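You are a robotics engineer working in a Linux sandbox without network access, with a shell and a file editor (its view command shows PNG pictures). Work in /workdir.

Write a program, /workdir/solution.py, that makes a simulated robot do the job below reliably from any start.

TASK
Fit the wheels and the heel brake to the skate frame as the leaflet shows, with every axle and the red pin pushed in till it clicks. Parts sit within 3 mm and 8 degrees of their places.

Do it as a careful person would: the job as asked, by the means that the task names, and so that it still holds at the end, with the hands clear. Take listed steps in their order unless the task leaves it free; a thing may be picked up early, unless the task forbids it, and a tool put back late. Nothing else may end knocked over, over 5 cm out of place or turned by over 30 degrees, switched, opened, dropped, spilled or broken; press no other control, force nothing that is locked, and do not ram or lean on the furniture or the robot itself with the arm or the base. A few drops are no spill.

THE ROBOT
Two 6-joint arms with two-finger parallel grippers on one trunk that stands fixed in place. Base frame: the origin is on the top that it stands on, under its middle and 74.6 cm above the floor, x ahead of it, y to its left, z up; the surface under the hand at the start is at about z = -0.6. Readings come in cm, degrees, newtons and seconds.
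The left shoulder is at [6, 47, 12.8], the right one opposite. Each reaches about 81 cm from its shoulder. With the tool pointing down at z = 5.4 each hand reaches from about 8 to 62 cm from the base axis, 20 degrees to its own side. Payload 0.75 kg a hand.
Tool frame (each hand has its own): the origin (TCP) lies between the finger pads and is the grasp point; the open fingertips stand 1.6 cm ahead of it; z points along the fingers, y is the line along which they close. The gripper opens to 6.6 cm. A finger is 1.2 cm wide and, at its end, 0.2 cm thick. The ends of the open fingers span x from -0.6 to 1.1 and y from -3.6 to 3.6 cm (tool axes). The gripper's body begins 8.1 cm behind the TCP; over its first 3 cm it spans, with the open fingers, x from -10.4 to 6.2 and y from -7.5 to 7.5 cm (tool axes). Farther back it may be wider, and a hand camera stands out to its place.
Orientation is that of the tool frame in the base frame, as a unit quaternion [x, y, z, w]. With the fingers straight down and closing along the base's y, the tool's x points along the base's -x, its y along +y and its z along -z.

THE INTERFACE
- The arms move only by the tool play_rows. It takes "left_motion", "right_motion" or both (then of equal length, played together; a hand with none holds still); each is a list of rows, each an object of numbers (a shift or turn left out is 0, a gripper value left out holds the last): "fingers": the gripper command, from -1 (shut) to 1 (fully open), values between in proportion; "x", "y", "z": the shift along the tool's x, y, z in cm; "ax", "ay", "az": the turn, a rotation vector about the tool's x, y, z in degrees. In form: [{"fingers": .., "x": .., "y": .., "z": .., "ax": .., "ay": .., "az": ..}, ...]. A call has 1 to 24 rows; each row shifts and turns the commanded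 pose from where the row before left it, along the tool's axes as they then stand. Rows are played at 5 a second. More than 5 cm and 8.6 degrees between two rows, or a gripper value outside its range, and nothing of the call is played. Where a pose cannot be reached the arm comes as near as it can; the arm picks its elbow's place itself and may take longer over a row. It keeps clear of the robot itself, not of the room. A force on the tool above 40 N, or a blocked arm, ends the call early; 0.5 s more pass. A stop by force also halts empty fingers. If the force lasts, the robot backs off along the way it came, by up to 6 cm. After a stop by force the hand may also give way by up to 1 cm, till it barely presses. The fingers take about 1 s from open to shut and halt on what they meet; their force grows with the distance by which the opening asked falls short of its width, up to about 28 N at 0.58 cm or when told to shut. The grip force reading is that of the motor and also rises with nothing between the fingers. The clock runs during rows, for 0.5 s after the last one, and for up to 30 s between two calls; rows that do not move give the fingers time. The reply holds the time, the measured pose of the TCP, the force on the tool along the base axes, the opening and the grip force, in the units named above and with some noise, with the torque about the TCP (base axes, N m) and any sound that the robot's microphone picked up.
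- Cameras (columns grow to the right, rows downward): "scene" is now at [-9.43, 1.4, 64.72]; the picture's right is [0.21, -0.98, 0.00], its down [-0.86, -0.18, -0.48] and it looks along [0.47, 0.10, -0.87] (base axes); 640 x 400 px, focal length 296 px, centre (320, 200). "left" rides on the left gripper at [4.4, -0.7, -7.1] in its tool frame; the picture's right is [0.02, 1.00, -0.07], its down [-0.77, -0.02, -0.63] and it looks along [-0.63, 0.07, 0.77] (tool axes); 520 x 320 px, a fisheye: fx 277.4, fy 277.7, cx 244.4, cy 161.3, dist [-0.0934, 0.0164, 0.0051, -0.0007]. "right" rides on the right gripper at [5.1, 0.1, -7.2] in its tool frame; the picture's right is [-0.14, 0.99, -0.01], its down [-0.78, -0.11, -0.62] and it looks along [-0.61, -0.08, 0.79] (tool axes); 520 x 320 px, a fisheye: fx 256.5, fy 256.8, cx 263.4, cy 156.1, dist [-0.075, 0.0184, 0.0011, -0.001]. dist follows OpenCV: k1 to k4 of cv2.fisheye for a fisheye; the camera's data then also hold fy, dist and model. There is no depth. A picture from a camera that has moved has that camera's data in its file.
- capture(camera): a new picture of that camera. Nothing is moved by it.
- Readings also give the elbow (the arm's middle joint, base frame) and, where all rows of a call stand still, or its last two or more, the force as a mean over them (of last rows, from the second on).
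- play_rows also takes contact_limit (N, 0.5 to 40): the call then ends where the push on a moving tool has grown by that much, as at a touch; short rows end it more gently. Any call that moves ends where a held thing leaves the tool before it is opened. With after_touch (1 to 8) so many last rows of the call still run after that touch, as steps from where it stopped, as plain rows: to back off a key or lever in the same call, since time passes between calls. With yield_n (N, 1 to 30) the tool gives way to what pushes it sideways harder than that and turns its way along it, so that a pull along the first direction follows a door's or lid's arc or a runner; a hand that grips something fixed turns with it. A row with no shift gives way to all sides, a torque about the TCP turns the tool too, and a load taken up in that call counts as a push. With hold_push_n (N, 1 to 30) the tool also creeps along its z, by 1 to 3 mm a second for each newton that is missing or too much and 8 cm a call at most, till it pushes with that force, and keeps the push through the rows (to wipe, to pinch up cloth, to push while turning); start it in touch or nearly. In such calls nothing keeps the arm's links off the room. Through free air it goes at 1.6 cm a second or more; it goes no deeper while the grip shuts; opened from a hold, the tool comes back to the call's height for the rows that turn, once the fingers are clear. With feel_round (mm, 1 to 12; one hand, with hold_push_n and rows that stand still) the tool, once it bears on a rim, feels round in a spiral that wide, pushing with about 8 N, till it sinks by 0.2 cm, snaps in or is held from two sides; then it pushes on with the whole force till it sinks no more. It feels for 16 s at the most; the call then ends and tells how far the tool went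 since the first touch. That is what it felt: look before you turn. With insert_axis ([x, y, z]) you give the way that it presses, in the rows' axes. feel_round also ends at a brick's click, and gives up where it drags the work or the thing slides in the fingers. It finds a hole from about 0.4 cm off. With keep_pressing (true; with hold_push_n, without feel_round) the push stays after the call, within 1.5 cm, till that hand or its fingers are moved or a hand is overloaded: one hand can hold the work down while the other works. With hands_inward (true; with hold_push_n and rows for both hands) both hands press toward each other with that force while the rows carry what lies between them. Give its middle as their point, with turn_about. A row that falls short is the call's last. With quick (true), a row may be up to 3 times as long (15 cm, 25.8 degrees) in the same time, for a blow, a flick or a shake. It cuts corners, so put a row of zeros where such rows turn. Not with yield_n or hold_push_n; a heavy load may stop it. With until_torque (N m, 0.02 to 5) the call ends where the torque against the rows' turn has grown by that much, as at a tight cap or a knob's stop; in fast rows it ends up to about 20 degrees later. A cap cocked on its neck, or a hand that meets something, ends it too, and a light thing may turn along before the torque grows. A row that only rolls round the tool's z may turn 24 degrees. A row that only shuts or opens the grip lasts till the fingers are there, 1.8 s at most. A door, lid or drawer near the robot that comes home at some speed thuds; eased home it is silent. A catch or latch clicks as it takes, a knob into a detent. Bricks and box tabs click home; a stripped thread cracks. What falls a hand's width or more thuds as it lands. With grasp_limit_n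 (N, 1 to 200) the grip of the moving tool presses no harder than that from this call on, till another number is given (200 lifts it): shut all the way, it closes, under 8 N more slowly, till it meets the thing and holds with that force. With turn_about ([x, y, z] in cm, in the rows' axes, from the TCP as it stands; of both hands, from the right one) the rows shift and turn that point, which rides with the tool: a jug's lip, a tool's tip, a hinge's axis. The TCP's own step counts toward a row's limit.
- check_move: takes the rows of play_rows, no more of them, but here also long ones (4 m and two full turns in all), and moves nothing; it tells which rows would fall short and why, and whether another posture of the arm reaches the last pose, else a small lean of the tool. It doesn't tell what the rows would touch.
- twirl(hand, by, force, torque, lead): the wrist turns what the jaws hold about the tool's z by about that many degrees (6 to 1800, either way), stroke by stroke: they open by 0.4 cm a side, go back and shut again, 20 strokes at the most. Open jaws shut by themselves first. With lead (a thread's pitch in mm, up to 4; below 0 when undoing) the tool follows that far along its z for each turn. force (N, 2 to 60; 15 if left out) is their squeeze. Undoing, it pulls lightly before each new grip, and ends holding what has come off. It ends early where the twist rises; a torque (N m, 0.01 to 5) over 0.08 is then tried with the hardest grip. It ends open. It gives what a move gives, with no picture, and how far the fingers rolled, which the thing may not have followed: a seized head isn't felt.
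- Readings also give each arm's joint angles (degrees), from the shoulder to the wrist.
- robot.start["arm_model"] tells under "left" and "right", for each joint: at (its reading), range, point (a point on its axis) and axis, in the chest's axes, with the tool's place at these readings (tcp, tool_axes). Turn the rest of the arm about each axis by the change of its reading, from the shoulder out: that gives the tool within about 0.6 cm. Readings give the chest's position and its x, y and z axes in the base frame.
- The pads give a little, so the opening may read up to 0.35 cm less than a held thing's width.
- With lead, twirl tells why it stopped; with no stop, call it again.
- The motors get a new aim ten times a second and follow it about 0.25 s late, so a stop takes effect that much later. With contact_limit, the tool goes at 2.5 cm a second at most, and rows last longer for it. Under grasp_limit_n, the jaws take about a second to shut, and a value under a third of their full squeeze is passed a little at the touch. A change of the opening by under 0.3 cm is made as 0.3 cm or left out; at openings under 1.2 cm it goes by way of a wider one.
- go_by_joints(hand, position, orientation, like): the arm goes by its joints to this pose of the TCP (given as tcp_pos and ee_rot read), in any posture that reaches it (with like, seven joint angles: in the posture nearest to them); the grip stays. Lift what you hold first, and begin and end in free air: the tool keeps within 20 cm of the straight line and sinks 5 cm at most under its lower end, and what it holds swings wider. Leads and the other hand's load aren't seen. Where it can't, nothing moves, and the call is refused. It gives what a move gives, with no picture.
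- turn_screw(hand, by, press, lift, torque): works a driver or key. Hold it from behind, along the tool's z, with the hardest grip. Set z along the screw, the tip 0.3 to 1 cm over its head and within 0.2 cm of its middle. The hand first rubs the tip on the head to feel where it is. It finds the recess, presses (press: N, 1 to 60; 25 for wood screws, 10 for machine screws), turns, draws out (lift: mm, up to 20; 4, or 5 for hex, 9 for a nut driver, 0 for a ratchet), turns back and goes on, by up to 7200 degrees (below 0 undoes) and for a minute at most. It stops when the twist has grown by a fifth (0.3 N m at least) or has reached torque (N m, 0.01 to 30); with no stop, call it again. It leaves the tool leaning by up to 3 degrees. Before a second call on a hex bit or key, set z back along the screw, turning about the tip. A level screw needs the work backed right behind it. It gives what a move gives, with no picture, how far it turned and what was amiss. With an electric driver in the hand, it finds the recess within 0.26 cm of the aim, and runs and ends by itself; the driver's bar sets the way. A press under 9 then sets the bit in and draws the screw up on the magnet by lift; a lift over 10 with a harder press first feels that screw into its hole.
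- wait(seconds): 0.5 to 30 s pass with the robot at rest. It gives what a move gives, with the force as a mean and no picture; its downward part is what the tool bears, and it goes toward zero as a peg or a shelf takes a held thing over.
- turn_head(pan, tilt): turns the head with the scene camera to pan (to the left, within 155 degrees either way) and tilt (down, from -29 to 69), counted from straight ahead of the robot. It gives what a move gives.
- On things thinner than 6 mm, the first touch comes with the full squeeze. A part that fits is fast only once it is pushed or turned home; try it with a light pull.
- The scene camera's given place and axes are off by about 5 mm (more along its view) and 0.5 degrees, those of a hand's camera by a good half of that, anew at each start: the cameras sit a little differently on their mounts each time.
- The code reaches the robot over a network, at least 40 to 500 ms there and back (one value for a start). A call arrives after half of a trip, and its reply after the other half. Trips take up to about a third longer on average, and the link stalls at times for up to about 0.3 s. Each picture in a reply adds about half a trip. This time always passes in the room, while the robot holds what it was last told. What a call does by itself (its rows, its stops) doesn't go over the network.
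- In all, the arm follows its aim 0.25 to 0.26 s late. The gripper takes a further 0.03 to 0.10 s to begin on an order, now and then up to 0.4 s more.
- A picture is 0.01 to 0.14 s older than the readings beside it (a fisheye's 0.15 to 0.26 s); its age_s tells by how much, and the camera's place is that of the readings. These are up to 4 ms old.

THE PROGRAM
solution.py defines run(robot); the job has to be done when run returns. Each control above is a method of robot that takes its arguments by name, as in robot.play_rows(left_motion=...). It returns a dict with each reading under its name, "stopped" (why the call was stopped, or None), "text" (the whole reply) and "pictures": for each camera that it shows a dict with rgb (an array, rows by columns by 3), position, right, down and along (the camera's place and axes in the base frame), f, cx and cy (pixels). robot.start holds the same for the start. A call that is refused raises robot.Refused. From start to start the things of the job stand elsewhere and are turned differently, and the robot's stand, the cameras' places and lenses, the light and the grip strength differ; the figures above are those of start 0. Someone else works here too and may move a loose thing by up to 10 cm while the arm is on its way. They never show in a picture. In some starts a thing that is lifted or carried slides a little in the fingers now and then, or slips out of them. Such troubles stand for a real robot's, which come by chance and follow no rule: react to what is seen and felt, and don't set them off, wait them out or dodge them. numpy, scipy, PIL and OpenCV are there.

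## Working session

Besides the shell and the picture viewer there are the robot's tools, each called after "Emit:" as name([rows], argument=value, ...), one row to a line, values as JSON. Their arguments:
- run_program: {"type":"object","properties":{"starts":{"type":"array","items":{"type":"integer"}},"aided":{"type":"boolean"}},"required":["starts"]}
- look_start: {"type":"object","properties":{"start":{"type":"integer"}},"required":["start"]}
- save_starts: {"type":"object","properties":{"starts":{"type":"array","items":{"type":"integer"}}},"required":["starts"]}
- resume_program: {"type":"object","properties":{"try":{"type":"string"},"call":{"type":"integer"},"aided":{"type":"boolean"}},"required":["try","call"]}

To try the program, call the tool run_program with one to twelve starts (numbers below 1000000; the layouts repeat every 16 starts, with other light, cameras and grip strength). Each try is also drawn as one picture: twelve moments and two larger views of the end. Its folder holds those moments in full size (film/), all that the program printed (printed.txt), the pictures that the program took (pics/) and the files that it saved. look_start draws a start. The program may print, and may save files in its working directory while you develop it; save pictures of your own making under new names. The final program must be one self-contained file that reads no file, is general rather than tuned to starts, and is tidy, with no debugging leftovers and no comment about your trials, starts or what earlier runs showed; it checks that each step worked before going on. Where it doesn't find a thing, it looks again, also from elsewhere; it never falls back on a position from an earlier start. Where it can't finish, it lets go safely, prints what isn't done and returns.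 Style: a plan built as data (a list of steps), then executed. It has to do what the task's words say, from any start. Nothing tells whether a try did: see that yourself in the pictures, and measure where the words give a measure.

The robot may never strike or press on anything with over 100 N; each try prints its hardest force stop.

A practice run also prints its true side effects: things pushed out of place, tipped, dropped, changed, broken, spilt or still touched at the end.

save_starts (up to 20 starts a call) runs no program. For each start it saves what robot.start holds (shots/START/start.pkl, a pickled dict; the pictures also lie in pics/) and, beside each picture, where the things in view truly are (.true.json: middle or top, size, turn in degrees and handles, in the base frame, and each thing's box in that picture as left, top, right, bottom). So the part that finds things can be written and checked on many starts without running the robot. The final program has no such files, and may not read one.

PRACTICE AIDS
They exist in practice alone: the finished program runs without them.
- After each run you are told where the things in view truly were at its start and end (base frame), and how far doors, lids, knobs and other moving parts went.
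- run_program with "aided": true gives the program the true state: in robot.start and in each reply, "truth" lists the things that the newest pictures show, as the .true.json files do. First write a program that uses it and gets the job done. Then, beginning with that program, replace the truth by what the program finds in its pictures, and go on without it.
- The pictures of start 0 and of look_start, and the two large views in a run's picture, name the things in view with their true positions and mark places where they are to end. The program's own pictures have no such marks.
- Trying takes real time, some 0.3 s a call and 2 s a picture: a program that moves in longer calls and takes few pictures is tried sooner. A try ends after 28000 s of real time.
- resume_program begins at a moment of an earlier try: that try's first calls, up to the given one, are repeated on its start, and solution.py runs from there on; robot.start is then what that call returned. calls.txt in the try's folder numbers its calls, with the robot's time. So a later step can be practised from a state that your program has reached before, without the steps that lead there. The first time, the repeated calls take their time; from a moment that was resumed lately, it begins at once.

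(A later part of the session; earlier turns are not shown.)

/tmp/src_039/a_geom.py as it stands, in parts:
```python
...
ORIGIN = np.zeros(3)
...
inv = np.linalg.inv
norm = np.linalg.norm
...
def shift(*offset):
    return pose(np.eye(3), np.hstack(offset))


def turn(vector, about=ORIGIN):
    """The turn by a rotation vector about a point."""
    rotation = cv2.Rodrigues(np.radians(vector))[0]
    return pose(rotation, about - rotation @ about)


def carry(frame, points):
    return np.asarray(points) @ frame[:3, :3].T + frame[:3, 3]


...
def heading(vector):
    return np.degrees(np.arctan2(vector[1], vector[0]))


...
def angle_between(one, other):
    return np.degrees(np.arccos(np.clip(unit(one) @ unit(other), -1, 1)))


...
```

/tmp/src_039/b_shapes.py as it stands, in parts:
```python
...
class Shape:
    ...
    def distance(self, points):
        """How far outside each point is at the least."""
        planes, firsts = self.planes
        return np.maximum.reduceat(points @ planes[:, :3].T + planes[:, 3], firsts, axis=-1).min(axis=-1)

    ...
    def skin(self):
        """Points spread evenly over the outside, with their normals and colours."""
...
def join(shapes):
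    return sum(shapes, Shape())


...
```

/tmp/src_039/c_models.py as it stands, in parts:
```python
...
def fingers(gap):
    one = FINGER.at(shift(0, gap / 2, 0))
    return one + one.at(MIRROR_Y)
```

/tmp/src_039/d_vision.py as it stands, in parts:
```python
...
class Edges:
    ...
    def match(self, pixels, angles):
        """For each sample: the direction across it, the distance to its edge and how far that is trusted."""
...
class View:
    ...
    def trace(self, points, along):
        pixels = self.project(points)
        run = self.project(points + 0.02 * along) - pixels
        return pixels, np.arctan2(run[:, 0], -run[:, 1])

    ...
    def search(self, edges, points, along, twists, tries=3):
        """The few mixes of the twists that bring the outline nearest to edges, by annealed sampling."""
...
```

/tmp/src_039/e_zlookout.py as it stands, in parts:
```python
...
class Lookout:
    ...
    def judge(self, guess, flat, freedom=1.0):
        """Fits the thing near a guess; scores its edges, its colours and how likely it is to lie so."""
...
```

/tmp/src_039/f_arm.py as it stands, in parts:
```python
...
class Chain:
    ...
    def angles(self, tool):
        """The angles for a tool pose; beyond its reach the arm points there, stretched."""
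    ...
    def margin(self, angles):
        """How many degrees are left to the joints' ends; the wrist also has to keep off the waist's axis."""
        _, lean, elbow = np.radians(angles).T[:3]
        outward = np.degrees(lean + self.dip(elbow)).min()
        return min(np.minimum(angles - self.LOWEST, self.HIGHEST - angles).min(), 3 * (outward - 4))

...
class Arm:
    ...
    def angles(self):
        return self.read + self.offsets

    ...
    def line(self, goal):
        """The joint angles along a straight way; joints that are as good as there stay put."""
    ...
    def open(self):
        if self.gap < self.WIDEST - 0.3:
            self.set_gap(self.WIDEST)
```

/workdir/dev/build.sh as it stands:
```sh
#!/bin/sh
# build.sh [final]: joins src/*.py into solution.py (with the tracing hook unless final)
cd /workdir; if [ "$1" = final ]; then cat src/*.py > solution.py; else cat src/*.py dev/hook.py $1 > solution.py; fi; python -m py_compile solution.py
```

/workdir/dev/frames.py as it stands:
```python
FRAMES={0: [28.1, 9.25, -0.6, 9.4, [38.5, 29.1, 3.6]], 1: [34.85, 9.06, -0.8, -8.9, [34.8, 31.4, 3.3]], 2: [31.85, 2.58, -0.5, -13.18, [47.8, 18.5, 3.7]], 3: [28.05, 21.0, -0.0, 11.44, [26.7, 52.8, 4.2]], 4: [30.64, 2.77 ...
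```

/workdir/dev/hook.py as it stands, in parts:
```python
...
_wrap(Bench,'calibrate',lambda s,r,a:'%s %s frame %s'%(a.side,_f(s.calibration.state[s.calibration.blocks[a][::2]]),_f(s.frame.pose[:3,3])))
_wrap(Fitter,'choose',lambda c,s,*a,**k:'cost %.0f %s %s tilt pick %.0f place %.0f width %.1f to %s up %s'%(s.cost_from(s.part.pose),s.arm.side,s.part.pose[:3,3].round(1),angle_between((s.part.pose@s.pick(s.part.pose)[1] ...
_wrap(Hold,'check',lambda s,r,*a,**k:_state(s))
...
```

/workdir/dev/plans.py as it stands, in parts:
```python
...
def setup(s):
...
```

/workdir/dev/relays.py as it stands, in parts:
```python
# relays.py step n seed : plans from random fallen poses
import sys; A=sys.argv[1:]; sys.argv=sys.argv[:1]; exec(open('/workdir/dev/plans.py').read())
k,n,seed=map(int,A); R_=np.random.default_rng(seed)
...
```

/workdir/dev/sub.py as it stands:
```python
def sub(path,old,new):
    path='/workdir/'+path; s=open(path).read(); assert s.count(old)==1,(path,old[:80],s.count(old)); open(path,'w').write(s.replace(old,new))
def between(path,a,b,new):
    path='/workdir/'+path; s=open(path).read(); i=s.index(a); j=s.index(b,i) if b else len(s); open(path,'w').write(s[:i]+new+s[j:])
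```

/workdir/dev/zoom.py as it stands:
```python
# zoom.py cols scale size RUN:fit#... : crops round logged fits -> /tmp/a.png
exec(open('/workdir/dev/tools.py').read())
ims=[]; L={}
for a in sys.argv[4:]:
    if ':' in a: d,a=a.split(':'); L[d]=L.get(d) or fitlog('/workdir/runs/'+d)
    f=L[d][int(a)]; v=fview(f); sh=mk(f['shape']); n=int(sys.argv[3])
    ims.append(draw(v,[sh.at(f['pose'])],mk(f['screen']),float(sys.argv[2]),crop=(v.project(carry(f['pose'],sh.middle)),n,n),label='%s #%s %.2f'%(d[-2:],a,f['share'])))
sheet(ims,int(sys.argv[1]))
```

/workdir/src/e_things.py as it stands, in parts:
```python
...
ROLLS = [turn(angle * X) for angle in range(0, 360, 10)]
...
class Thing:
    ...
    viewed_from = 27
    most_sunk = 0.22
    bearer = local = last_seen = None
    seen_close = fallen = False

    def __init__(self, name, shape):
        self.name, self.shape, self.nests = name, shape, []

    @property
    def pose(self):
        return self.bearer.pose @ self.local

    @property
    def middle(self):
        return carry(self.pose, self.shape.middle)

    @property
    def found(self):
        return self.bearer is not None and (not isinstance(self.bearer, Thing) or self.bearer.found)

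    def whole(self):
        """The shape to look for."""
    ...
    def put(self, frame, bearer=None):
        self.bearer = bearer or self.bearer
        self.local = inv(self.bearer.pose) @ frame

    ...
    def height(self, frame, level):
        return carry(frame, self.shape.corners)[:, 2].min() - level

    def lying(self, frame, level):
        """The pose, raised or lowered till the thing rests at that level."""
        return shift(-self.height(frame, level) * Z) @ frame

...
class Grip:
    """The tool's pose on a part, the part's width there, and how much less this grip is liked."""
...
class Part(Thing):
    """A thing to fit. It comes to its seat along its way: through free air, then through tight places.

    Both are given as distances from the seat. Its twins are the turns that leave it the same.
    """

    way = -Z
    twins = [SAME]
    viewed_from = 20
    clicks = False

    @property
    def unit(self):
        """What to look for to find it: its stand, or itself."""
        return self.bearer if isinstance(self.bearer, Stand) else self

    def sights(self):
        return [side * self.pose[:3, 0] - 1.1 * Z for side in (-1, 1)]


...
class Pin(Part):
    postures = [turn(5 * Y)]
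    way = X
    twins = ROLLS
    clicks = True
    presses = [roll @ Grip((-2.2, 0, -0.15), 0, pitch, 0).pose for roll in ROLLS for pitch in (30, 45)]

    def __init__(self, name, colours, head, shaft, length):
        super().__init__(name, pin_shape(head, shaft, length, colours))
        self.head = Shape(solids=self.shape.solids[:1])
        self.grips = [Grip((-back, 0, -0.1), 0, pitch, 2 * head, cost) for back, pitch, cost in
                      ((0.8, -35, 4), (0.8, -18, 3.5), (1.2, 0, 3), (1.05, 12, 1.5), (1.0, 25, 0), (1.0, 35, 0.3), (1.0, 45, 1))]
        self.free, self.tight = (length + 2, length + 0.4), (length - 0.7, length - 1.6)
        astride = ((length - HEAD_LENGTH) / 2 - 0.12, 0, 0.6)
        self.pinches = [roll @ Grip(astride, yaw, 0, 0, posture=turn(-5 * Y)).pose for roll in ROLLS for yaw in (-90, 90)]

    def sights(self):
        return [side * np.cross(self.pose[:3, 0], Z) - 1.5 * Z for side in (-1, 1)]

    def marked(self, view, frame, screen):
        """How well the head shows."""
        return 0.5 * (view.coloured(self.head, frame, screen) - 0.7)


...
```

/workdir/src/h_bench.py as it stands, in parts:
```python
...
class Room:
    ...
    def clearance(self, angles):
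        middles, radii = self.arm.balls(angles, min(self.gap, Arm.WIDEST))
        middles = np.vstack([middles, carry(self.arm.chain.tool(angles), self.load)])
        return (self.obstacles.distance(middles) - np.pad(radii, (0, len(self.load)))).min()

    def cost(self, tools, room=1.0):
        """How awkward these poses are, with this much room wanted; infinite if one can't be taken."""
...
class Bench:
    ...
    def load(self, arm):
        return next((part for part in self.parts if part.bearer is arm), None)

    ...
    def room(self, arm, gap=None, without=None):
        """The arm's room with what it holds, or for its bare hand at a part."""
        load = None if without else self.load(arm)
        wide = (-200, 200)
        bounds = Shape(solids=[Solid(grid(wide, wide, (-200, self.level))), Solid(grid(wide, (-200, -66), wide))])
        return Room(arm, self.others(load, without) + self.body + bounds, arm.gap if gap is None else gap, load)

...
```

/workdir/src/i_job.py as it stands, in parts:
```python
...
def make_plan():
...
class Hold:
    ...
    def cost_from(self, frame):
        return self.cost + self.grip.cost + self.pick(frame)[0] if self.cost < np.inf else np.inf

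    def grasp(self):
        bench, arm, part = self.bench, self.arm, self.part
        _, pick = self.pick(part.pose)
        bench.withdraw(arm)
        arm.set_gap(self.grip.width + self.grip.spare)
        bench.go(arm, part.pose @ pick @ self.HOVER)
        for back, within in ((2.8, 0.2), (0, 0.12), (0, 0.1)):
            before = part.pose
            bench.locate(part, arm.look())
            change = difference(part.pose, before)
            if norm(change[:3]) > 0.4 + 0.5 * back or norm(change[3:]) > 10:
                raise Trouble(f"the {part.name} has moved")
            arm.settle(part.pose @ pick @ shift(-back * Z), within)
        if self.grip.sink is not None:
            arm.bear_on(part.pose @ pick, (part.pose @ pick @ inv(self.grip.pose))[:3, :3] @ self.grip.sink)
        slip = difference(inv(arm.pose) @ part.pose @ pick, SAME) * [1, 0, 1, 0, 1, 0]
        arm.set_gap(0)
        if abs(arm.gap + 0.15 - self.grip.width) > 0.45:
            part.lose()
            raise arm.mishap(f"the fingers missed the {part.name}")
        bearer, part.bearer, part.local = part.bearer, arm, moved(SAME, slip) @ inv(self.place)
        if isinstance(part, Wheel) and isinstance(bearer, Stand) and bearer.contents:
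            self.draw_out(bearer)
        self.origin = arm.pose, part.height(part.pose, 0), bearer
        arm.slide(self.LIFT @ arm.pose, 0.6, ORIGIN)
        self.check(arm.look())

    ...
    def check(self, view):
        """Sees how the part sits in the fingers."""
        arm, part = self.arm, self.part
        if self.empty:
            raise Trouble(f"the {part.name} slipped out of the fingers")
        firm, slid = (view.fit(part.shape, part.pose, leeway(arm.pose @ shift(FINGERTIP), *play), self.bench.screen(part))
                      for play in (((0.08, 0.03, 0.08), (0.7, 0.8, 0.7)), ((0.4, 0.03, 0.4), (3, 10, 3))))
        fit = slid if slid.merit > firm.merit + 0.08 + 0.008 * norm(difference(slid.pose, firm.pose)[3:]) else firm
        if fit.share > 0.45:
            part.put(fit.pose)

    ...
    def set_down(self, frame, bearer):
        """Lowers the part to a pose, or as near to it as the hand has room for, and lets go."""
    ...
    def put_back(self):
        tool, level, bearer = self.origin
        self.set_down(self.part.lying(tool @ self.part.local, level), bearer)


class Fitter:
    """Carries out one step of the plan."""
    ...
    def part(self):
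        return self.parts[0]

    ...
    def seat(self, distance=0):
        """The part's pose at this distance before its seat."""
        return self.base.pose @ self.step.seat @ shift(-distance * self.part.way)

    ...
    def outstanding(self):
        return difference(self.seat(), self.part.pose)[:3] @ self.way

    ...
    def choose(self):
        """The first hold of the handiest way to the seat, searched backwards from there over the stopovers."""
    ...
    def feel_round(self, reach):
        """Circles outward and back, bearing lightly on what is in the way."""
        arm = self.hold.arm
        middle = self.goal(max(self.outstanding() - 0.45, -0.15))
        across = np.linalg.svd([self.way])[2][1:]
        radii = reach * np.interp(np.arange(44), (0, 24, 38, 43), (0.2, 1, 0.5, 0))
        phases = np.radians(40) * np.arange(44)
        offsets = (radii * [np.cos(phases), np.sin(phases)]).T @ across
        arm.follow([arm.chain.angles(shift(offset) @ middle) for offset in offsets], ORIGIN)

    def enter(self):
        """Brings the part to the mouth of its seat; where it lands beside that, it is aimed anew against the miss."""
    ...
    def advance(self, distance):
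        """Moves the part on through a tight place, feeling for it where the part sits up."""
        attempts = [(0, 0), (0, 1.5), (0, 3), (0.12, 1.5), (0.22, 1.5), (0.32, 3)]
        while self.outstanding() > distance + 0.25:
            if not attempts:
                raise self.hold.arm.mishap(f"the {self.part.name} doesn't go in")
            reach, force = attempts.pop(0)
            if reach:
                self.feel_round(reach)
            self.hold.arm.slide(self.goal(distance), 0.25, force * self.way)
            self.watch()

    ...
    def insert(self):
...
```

```bash
cd /workdir && python dev/zoom.py 4 3 110 040_start12:180 040_start12:181 040_start3:540 040_start3:541 2>&1 | tail -2
```

```text
(no output)
```

View /tmp/a.png

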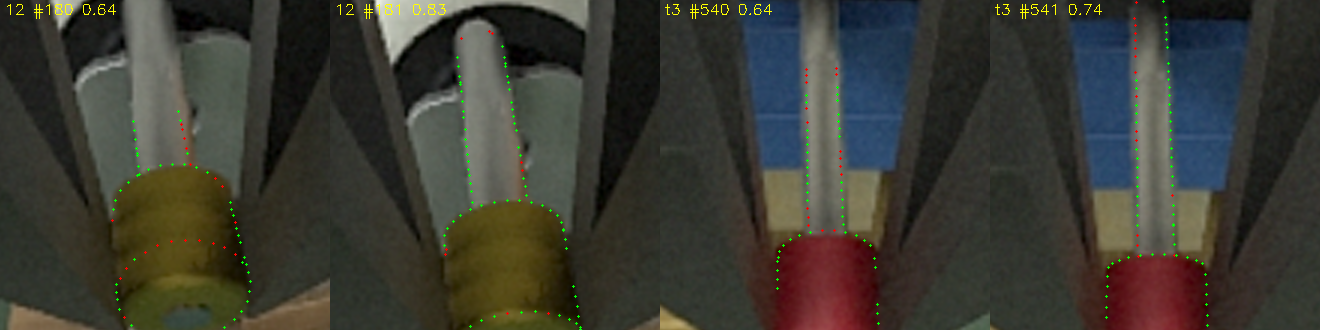

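```bash
cd /workdir && cat > dev/pivots.py <<'E'
# pivots.py GLOB... : firm vs slid fit against the true tilt, for pins
import glob,re,sys,pickle,numpy as np
R=[]
for g in sys.argv[1:]:
  for d in sorted(glob.glob('/workdir/runs/'+g)):
    try: F=pickle.load(open(d+'/fits.pkl','rb'))
    except Exception: continue
    fits=[]; step=''
    for l in open(d+'/trace.txt'):
        if '====' in l: step=l.split('== ')[1][:10]
        if m:=re.search(r'fit#(\d+) <genexpr> share (\S+) seen (\d+) mix (\S+)',l): fits.append((int(m[1]),float(m[2]),int(m[3]),float(m[4])))
        if (m:=re.search(r'check: .* tilt (\d+)/',l)) and ('axle' in step or 'pin' in step) and len(fits)>1:
            a,b=fits[-2:]; t=float(m[1]); ti=lambda k:np.degrees(np.arccos(F[k]['pose'][2,0]))
            R.append((ti(b[0])-ti(a[0]),t-ti(a[0]),b[1]-a[1],b[2]/max(a[2],1),a[1],b[3],d[14:]+l[:5]))
pickle.dump(R,open('/tmp/piv.pkl','wb'))
A=np.array([r[:6] for r in R]); print(len(A),'true off >4:',(abs(A[:,1])>4).sum())
ok=abs(A[:,1])<2.5; print('when firm is right: slid angle pct',np.percentile(abs(A[ok,0]),[50,90,99,100]).round(1))
for name,acc in dict(now=A[:,2]>0.08+0.008*abs(A[:,0]),g05=A[:,2]>0.05,g03=A[:,2]>0.03,always=A[:,2]>-1,seen8=A[:,3]>1.08,seen12=(A[:,3]>1.12)&(A[:,2]>0),seen20=(A[:,3]>1.2)&(A[:,2]>0)).items():
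    e=np.where(acc,A[:,1]-A[:,0],A[:,1]); print(name,'accepted',acc.sum(),'err>3:',(abs(e)>3).sum(),'err>6:',(abs(e)>6).sum(),'made worse by 2:',(abs(e)>abs(A[:,1])+2).sum(),'rms(ok) %.2f'%np.sqrt((e[ok]**2).mean()))
for r in R:
    if abs(r[1]-r[0])>abs(r[1])+2.5 and r[2]>0.03: print('worse',np.round(r[:6],2),r[6])
E
python dev/pivots.py '02[6-9]*' '03[0-7]*' '040*' | head -40
```

```text
1487 true off >4: 117
when firm is right: slid angle pct [ 0.8  4.4  6.1 15.4]
now accepted 36 err>3: 171 err>6: 98 made worse by 2: 31 rms(ok) 1.08
g05 accepted 268 err>3: 272 err>6: 141 made worse by 2: 191 rms(ok) 1.73
g03 accepted 559 err>3: 368 err>6: 164 made worse by 2: 285 rms(ok) 2.21
always accepted 1487 err>3: 503 err>6: 196 made worse by 2: 416 rms(ok) 2.74
seen8 accepted 224 err>3: 238 err>6: 133 made worse by 2: 151 rms(ok) 1.55
seen12 accepted 113 err>3: 191 err>6: 116 made worse by 2: 100 rms(ok) 1.28
seen20 accepted 67 err>3: 170 err>6: 95 made worse by 2: 65 rms(ok) 1.08
worse [ 3.13 -2.14  0.06  1.06  0.76  0.8 ] 026_start0 217 
worse [ 2.71 -4.13  0.09  1.05  0.78  0.8 ] 026_start0 225 
worse [-3.18 -0.32  0.05  0.98  0.84  0.6 ] 026_start0 281 
worse [-5.29  2.63  0.03  1.02  0.78  1.  ] 026_start10 167 
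worse [-6.51  2.6   0.06  1.04  0.79  1.1 ] 026_start10 176 
worse [-6.27  1.47  0.05  1.04  0.78  1.1 ] 026_start10 178 
worse [-4.42 -0.53  0.04  0.98  0.8   1.  ] 026_start10 190 
worse [ 5.03 -2.71  0.06  1.09  0.77  0.6 ] 026_start10 192 
worse [-6.25 -1.13  0.03  1.02  0.83  1.1 ] 026_start10 335 
worse [-4.26  1.37  0.05  1.06  0.79  1.  ] 026_start10 338 
worse [-5.57 -0.75  0.03  1.09  0.86  1.  ] 026_start2 206 
worse [-4.23 -0.1   0.05  0.96  0.74  0.6 ] 026_start3 159 
worse [ 3.59 -4.72  0.21  1.28  0.65  0.7 ] 026_start3 218 
worse [-4.41  0.91  0.07  1.04  0.7   0.9 ] 026_start3 373 
worse [-3.48  1.27  0.03  1.04  0.71  0.7 ] 026_start3 376 
worse [-4.3   1.27  0.07  1.07  0.67  0.7 ] 026_start3 381 
worse [-4.38  0.19  0.05  1.    0.77  1.  ] 026_start4 160 
worse [-5.69 -0.06  0.03  1.21  0.72  0.8 ] 026_start5 291 
worse [-3.12  0.3   0.04  1.    0.71  0.4 ] 026_start5 397 
worse [-5.61  1.21  0.04  1.18  0.72  0.8 ] 026_start7 357 
worse [ 2.63 -1.72  0.06  1.09  0.75  0.3 ] 026_start8 258 
worse [ 4.27 -1.13  0.04  1.04  0.67  0.6 ] 026_start8 507 
worse [-4.91  1.38  0.09  1.11  0.79  0.8 ] 027_start10 223 
worse [-5.5  -0.69  0.1   1.09  0.76  1.1 ] 027_start10 438 
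worse [3.53 0.01 0.04 1.1  0.84 0.6 ] 027_start13 227 
worse [ 5.55 -1.26  0.09  1.1   0.77  0.9 ] 027_start13 229 
worse [-4.15  0.33  0.04  0.96  0.78  0.6 ] 027_start13 303 
worse [-4.11  0.3   0.04  0.98  0.81  0.6 ] 027_start13 305 
worse [-3.95 -0.72  0.04  0.98  0.85  0.8 ] 027_start13 371 
worse [-5.97  0.33  0.03  1.09  0.65  0.8 ] 027_start13 530 
worse [ 3.06 -2.58  0.23  1.33  0.62  0.7 ] 027_start6 330 
```

```bash
cd /workdir && sed -i 's/t=float(m\[1\]);/t=180-float(m[1]);/' dev/pivots.py && python dev/pivots.py '02[6-9]*' '03[0-7]*' '040*' | head -9; python - <<'E'
import pickle,numpy as np,cv2
R=pickle.load(open('/tmp/piv.pkl','rb')); A=np.array([r[:6] for r in R])
im=np.full((500,1000,3),255,np.uint8)
for k,sc in enumerate((8,30)):
  o=250+500*k
  cv2.line(im,(o-250,250),(o+250,250),(0,0,0)); cv2.line(im,(o,0),(o,500),(0,0,0)); cv2.line(im,(o-250,500),(o+250,0),(200,200,200))
  for a in A:
    c=(0,0,255) if a[2]>0.08 else (0,160,0) if a[2]>0.03 else (255,0,0)
    if abs(a[0]*sc)<250: cv2.circle(im,(int(o+a[0]*sc),int(250-a[1]*sc)),2,c,-1)
cv2.imwrite('/tmp/a.png',im)
E
```

```text
1487 true off >4: 88
when firm is right: slid angle pct [ 0.8  4.3  6.2 15.4]
now accepted 36 err>3: 114 err>6: 47 made worse by 2: 0 rms(ok) 0.82
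g05 accepted 268 err>3: 120 err>6: 8 made worse by 2: 60 rms(ok) 1.27
g03 accepted 559 err>3: 179 err>6: 11 made worse by 2: 127 rms(ok) 1.70
always accepted 1487 err>3: 252 err>6: 14 made worse by 2: 234 rms(ok) 2.12
seen8 accepted 224 err>3: 103 err>6: 11 made worse by 2: 40 rms(ok) 1.19
seen12 accepted 113 err>3: 97 err>6: 12 made worse by 2: 18 rms(ok) 1.00
seen20 accepted 67 err>3: 93 err>6: 13 made worse by 2: 5 rms(ok) 0.88
```

View /tmp/a.png

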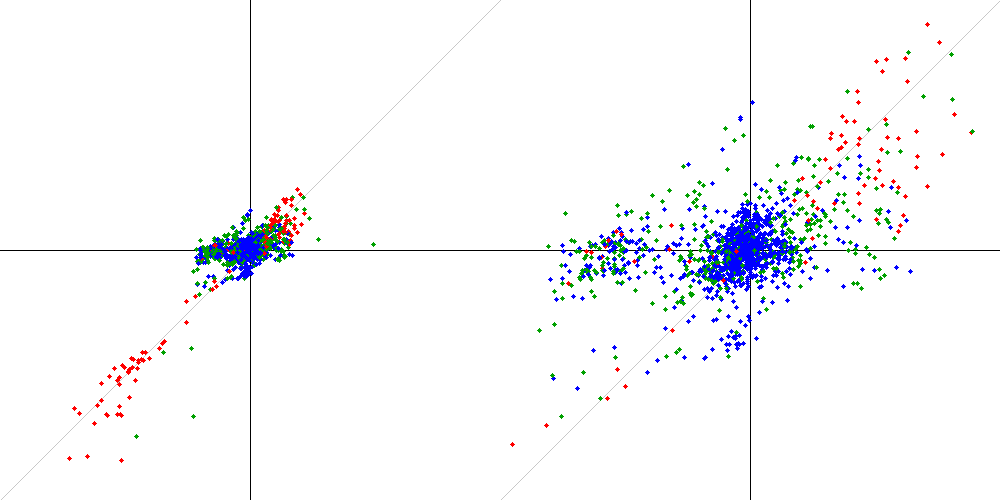

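```bash
cd /workdir && python - <<'E'
import sys; sys.path.insert(0,'dev')
from sub import sub, between
J='src/i_job.py'; T='src/e_things.py'
sub(J,'''firm.merit + 0.08 + 0.008 * norm(''','''firm.merit + 0.075 + part.steadiness * norm(''')
sub(T,'''    Both are given as distances from the seat. Its twins are the turns that leave it the same.
''','''    Both are given as distances from the seat. Its twins are the turns that leave it the same. The steadier
    it is, the clearer a picture has to be to show that it has turned in the fingers.
''')
sub(T,'''    viewed_from = 20
    clicks = False
''','''    viewed_from = 20
    steadiness = 0.008
    clicks = False
''')
sub(T,'''    twins = ROLLS
    clicks = True
''','''    twins = ROLLS
    steadiness = 0
    clicks = True
''')
sub(J,'''self.origin = arm.pose, part.height(part.pose, 0), bearer''','''self.origin = arm.pose, part.pose, bearer''')
sub(J,'''        tool, level, bearer = self.origin
        self.set_down(self.part.lying(tool @ self.part.local, level), bearer)
''','''        """Lays the part down as it lay; if it has turned too far for that, the hand stands as it stood."""
        part, (tool, frame, bearer) = self.part, self.origin
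        if self.room.cost([shift(Z) @ frame @ inv(part.local)]) == np.inf:
            frame = part.lying(tool @ part.local, part.height(frame, 0))
        self.set_down(frame, bearer)
''')
sub(J,'''max(self.outstanding() - 0.45, -0.15))''','''self.outstanding() - 0.1)''')
sub(J,'''for offset in offsets], ORIGIN)''','''for offset in offsets], 1.5 * self.way)''')
sub(J,'''        attempts = [(0, 0), (0, 1.5), (0, 3), (0.12, 1.5), (0.22, 1.5), (0.32, 3)]
        while self.outstanding() > distance + 0.25:
''','''        attempts = [(0, 0), (0, 1.5), (0.12, 1.5), (0, 3), (0.22, 1.5), (0.32, 1.5), (0.45, 3)]
        while self.outstanding() > distance + 0.25 or self.askew:
''')
sub(J,'''            reach, force = attempts.pop(0)
            if reach:
''','''            reach, force = attempts.pop(0)
            if self.askew:
                self.enter()
            if reach:
''')
sub(J,'''    @property
    def way(self):''','''    @property
    def askew(self):
        return angle_between(self.part.pose[:3, :3] @ self.part.way, self.way) > 4

    @property
    def way(self):''')
E
n=$(grep 'TROUBLE.*not where' runs/040_start111/trace.txt | head -1 | awk '{print $1}'); dev/t.sh 040_start111 $((n-16)) $((n+22)) 'agreed|settle|fit#|travel' | cut -c1-200
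```

```text
 214 slide: miss 0.27 -0.62 -0.33 force 1 [-1.23, -1.7, 10.01]
 214 let_go []
 216 slide: miss 0.02 0.05 0.27 force 0 [1.03, 0.63, -4.38]
 220 inspect: at -0.05 -0.01 -0.01 -0.03 -0.33 -0.19 E -0.48 -0.08 0.14 yaw 0.2 tilt 90/89
 220 carry_out ======== white wheel into place 1 t=464 cpu=45
 220 choose: cost 10 right [ 9.6 -21.2 1.8] tilt pick 13 place 63 width 1.6 to [33.6 24.2 6.1] up [ 0. -0. 1.]
 220 grasp []
 224 TROUBLE the gold axle is not where it was
 224 back_off []
 226 slide: miss -0.13 0.29 0.70 force 0 [1.05, 0.7, -3.67]
 226 seek []
 229 sightings: #149 gold axle 1.70 1.49 1.34 at 9.88 -21.85 1.69 up 0.31 0.88 -0.35 E -0.23 0.47 0.08 yaw -4.9 tilt 104/72
 231 sightings: #150 gold axle 1.48 1.22 at 9.95 -21.80 1.49 up 0.31 0.89 -0.34 E -0.19 0.54 -0.11 yaw -3.9 tilt 104/72
 231 seek: gold axle at 11.01 -21.24 1.94 up 0.30 0.89 -0.35 E -0.19 0.53 -0.06 yaw -3.9 tilt 104/72
 231 TROUBLE no hand can take the gold axle to its place
 231 back_off []
 233 slide: miss 0.08 0.12 -0.10 force 0 [-3.26, -2.44, -3.6]
 233 seek []
 235 sightings: #151 gold axle 1.47 1.36 0.91 at 9.77 -21.84 1.39 up 0.22 0.92 -0.32 E -0.35 0.51 -0.33 yaw -3.0 tilt 104/77
 238 sightings: #152 gold axle 1.78 1.48 1.42 at 9.85 -22.28 1.44 up 0.19 0.93 -0.32 E -0.12 0.02 -0.32 yaw -7.4 tilt 104/79
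 238 seek: gold axle at 10.85 -21.64 1.90 up 0.26 0.72 -0.64 E -0.27 0.11 -0.10 yaw -4.6 tilt 104/75
 238 TROUBLE no hand can take the gold axle to its place
 238 back_off []
 240 slide: miss 0.03 0.06 -0.01 force 0 [-1.36, -5.11, -1.45]
 240 seek []
 243 sightings: #153 gold axle 1.57 1.21 1.18 1.12 at 9.83 -21.87 1.69 up 0.19 0.70 0.69 E -0.29 0.51 -0.06 yaw -1.9 tilt 104/79
 246 sightings: #154 gold axle 1.77 1.53 0.93 at 9.83 -22.20 1.54 up 0.24 0.69 0.68 E -0.18 0.11 -0.15 yaw -5.9 tilt 104/76
 246 seek: gold axle at 10.87 -21.56 2.02 up 0.25 0.59 0.77 E -0.27 0.19 0.02 yaw -5.4 tilt 104/75
 246 choose: cost 63 right [ 9.8 -22.1 1.7] tilt pick 21 place 40 width 1.6 to [26.9 18.9 0.4] up [-0.1 0. 1. ]
 246 grasp []
```

```bash
cd /workdir && cat > dev/leaning.py <<'E'
# leaning.py seed n : pins dropped onto the rest (settled by a crude energy descent) -> can a hand take them?
import sys; A=sys.argv[1:]; __name__='x'; exec(open('/workdir/dev/plans.py').read())
rng=np.random.default_rng(int(A[0]))
for k in range(int(A[1])):
    s=rng.integers(16); b=setup(s); plan=make_plan(); n=rng.choice([4,5,6,8,10])
    for st in plan[:n]: F=Fitter(b,st,[]); F.part.put(F.seat(),F.base)
    F=Fitter(b,plan[n],[]); p=F.part; F.parts=[p]; rest=p.bearer; obs=b.room(b.arms[1],without=p).obstacles
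    at=carry(p.pose,(rng.uniform(-2.5,3),rng.uniform(-2,2),0)); yaw=heading(p.pose[:,0])+rng.choice([rng.normal(0,15),rng.uniform(0,360)])
    pts=p.shape.skin[0]; best=None
    for tilt in range(-40,41,4):
        P=shift(at+4*Z)@turn(yaw*Z)@turn(tilt*Y)
        for _ in range(25): P=shift(-max(obs.distance(carry(P,np.vstack([pts,p.shape.corners]))).min(),0)*Z)@P
        h=carry(P,0.3*X)[2]
        if best is None or h<best[0]: best=h,P,tilt
    P=shift(rng.normal(0,.12,3))@best[1]; p.put(P,b.calibration); t0=time.time()
    try: h=F.choose(); r='cost %.0f'%h.cost_from(P)
    except Trouble:
        r='NONE'; out=[]
        for g in p.grips:
            room=b.room(b.arms[1],g.width+g.spare,p)
            out.append(max([room.clearance(q) for t in p.twins for q in [b.arms[1].chain.angles(P@t@g.pose)] if b.arms[1].chain.margin(q)>0],default=-9))
        r+=' '+str(np.round(out,2))
    print(s,p.name[:4],np.round(carry(inv(rest.pose),P[:3,3]),1),'yaw %.0f tilt %d'%(heading((inv(rest.pose)@P)[:,0]),best[2]),r,flush=True)
E
dev/build.sh; (python dev/leaning.py 1 25 > /tmp/p1.txt 2>&1 & python dev/leaning.py 2 25 > /tmp/p2.txt 2>&1; wait); cat /tmp/p1.txt /tmp/p2.txt | grep -c cost;  cat /tmp/p1.txt /tmp/p2.txt | grep -v 'cost [0-9]$\|cost [123][0-9]$' | cut -c1-150
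```

```text
46
7 gold [-2.1  2.5  2.3] yaw 42 tilt -8 NONE [-0.02 -0.14 -0.17 -0.16 -0.16 -0.13 -0.15]
12 red  [-3.4 -7.9  1.8] yaw -25 tilt -8 NONE [ 0.34  0.18 -0.1  -0.26 -0.32 -0.85 -0.8 ]
12 red  [-2.6 -8.5  1.7] yaw -111 tilt 12 NONE [-0.39 -0.33  0.03  0.02  0.08  0.03  0.01]
3 blac [-1.7  3.7  1.9] yaw 88 tilt 4 NONE [-0.26 -0.23 -0.07 -0.11 -0.2  -0.37 -0.35]
```

```bash
cd /workdir && python - <<'E'
import sys; sys.path.insert(0,'dev')
from sub import sub, between
T='src/e_things.py'
sub(T,'''        self.free, self.tight = (length + 2''','''        self.grips += [Grip((-0.9, 0, 0.2), 0, pitch, 2 * head, 14) for pitch in (-20, 10, 30)]
        self.free, self.tight = (length + 2''')
E
dev/build.sh; (python dev/leaning.py 1 25 > /tmp/p1.txt 2>&1 & python dev/leaning.py 2 25 > /tmp/p2.txt 2>&1; wait); cat /tmp/p1.txt /tmp/p2.txt | grep -c cost;  cat /tmp/p1.txt /tmp/p2.txt | grep -v 'cost [0-9]$\|cost [123][0-9]$' | cut -c1-150
cat > dev/judge.py <<'E'
# judge.py GLOB : troubles, clicks and final inspections of each try (unaided runs have no truth in the trace)
import sys,glob,re
for d in sorted(glob.glob('/workdir/runs/'+sys.argv[1])):
    T=open(d+'/trace.txt').read(); steps=re.split(r'======== ',T)[1:]
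    out=[]
    for s in steps:
        if re.match(r'\w+ (axle|pin)',s): out.append('%s%s%s%s'%(s[0],s.count('heard: snap'),'P'*s.count('pop'),'f'*s.count('feel_round'))+'e'*(s.count(' enter [')-1)+'q'*s.count('pinch_home'))
    print(d[14:],' '.join(out))
E
python dev/judge.py '039*'
```

```text
49
12 red  [-3.4 -7.9  1.8] yaw -25 tilt -8 NONE [ 0.34  0.18 -0.1  -0.26 -0.32 -0.85 -0.8   0.38 -0.17 -0.4 ]
039_start108 g1 g1fq g1f b1 r1ff
039_start109 g1 g1 g1 b1q r1ffffffe
039_start110 g1 g1 g1 b1q r1
039_start111 g1 g1 g1 b1 r0fffffffffffffffffffffffffffffffeeeeeeee
039_start112 g1 g1 g1q b1 r1
039_start113 g1 g1 g1 b1f r1
039_start114 g1 g1 g1q b1 r1
039_start115 g1 g1 g1 b1q
039_start204 g1ff g1f g1 b1 r1f
039_start209 
039_start222 g1 g1 g1 b1 r1
039_start235 g1 g1 g1 b1 r1
```

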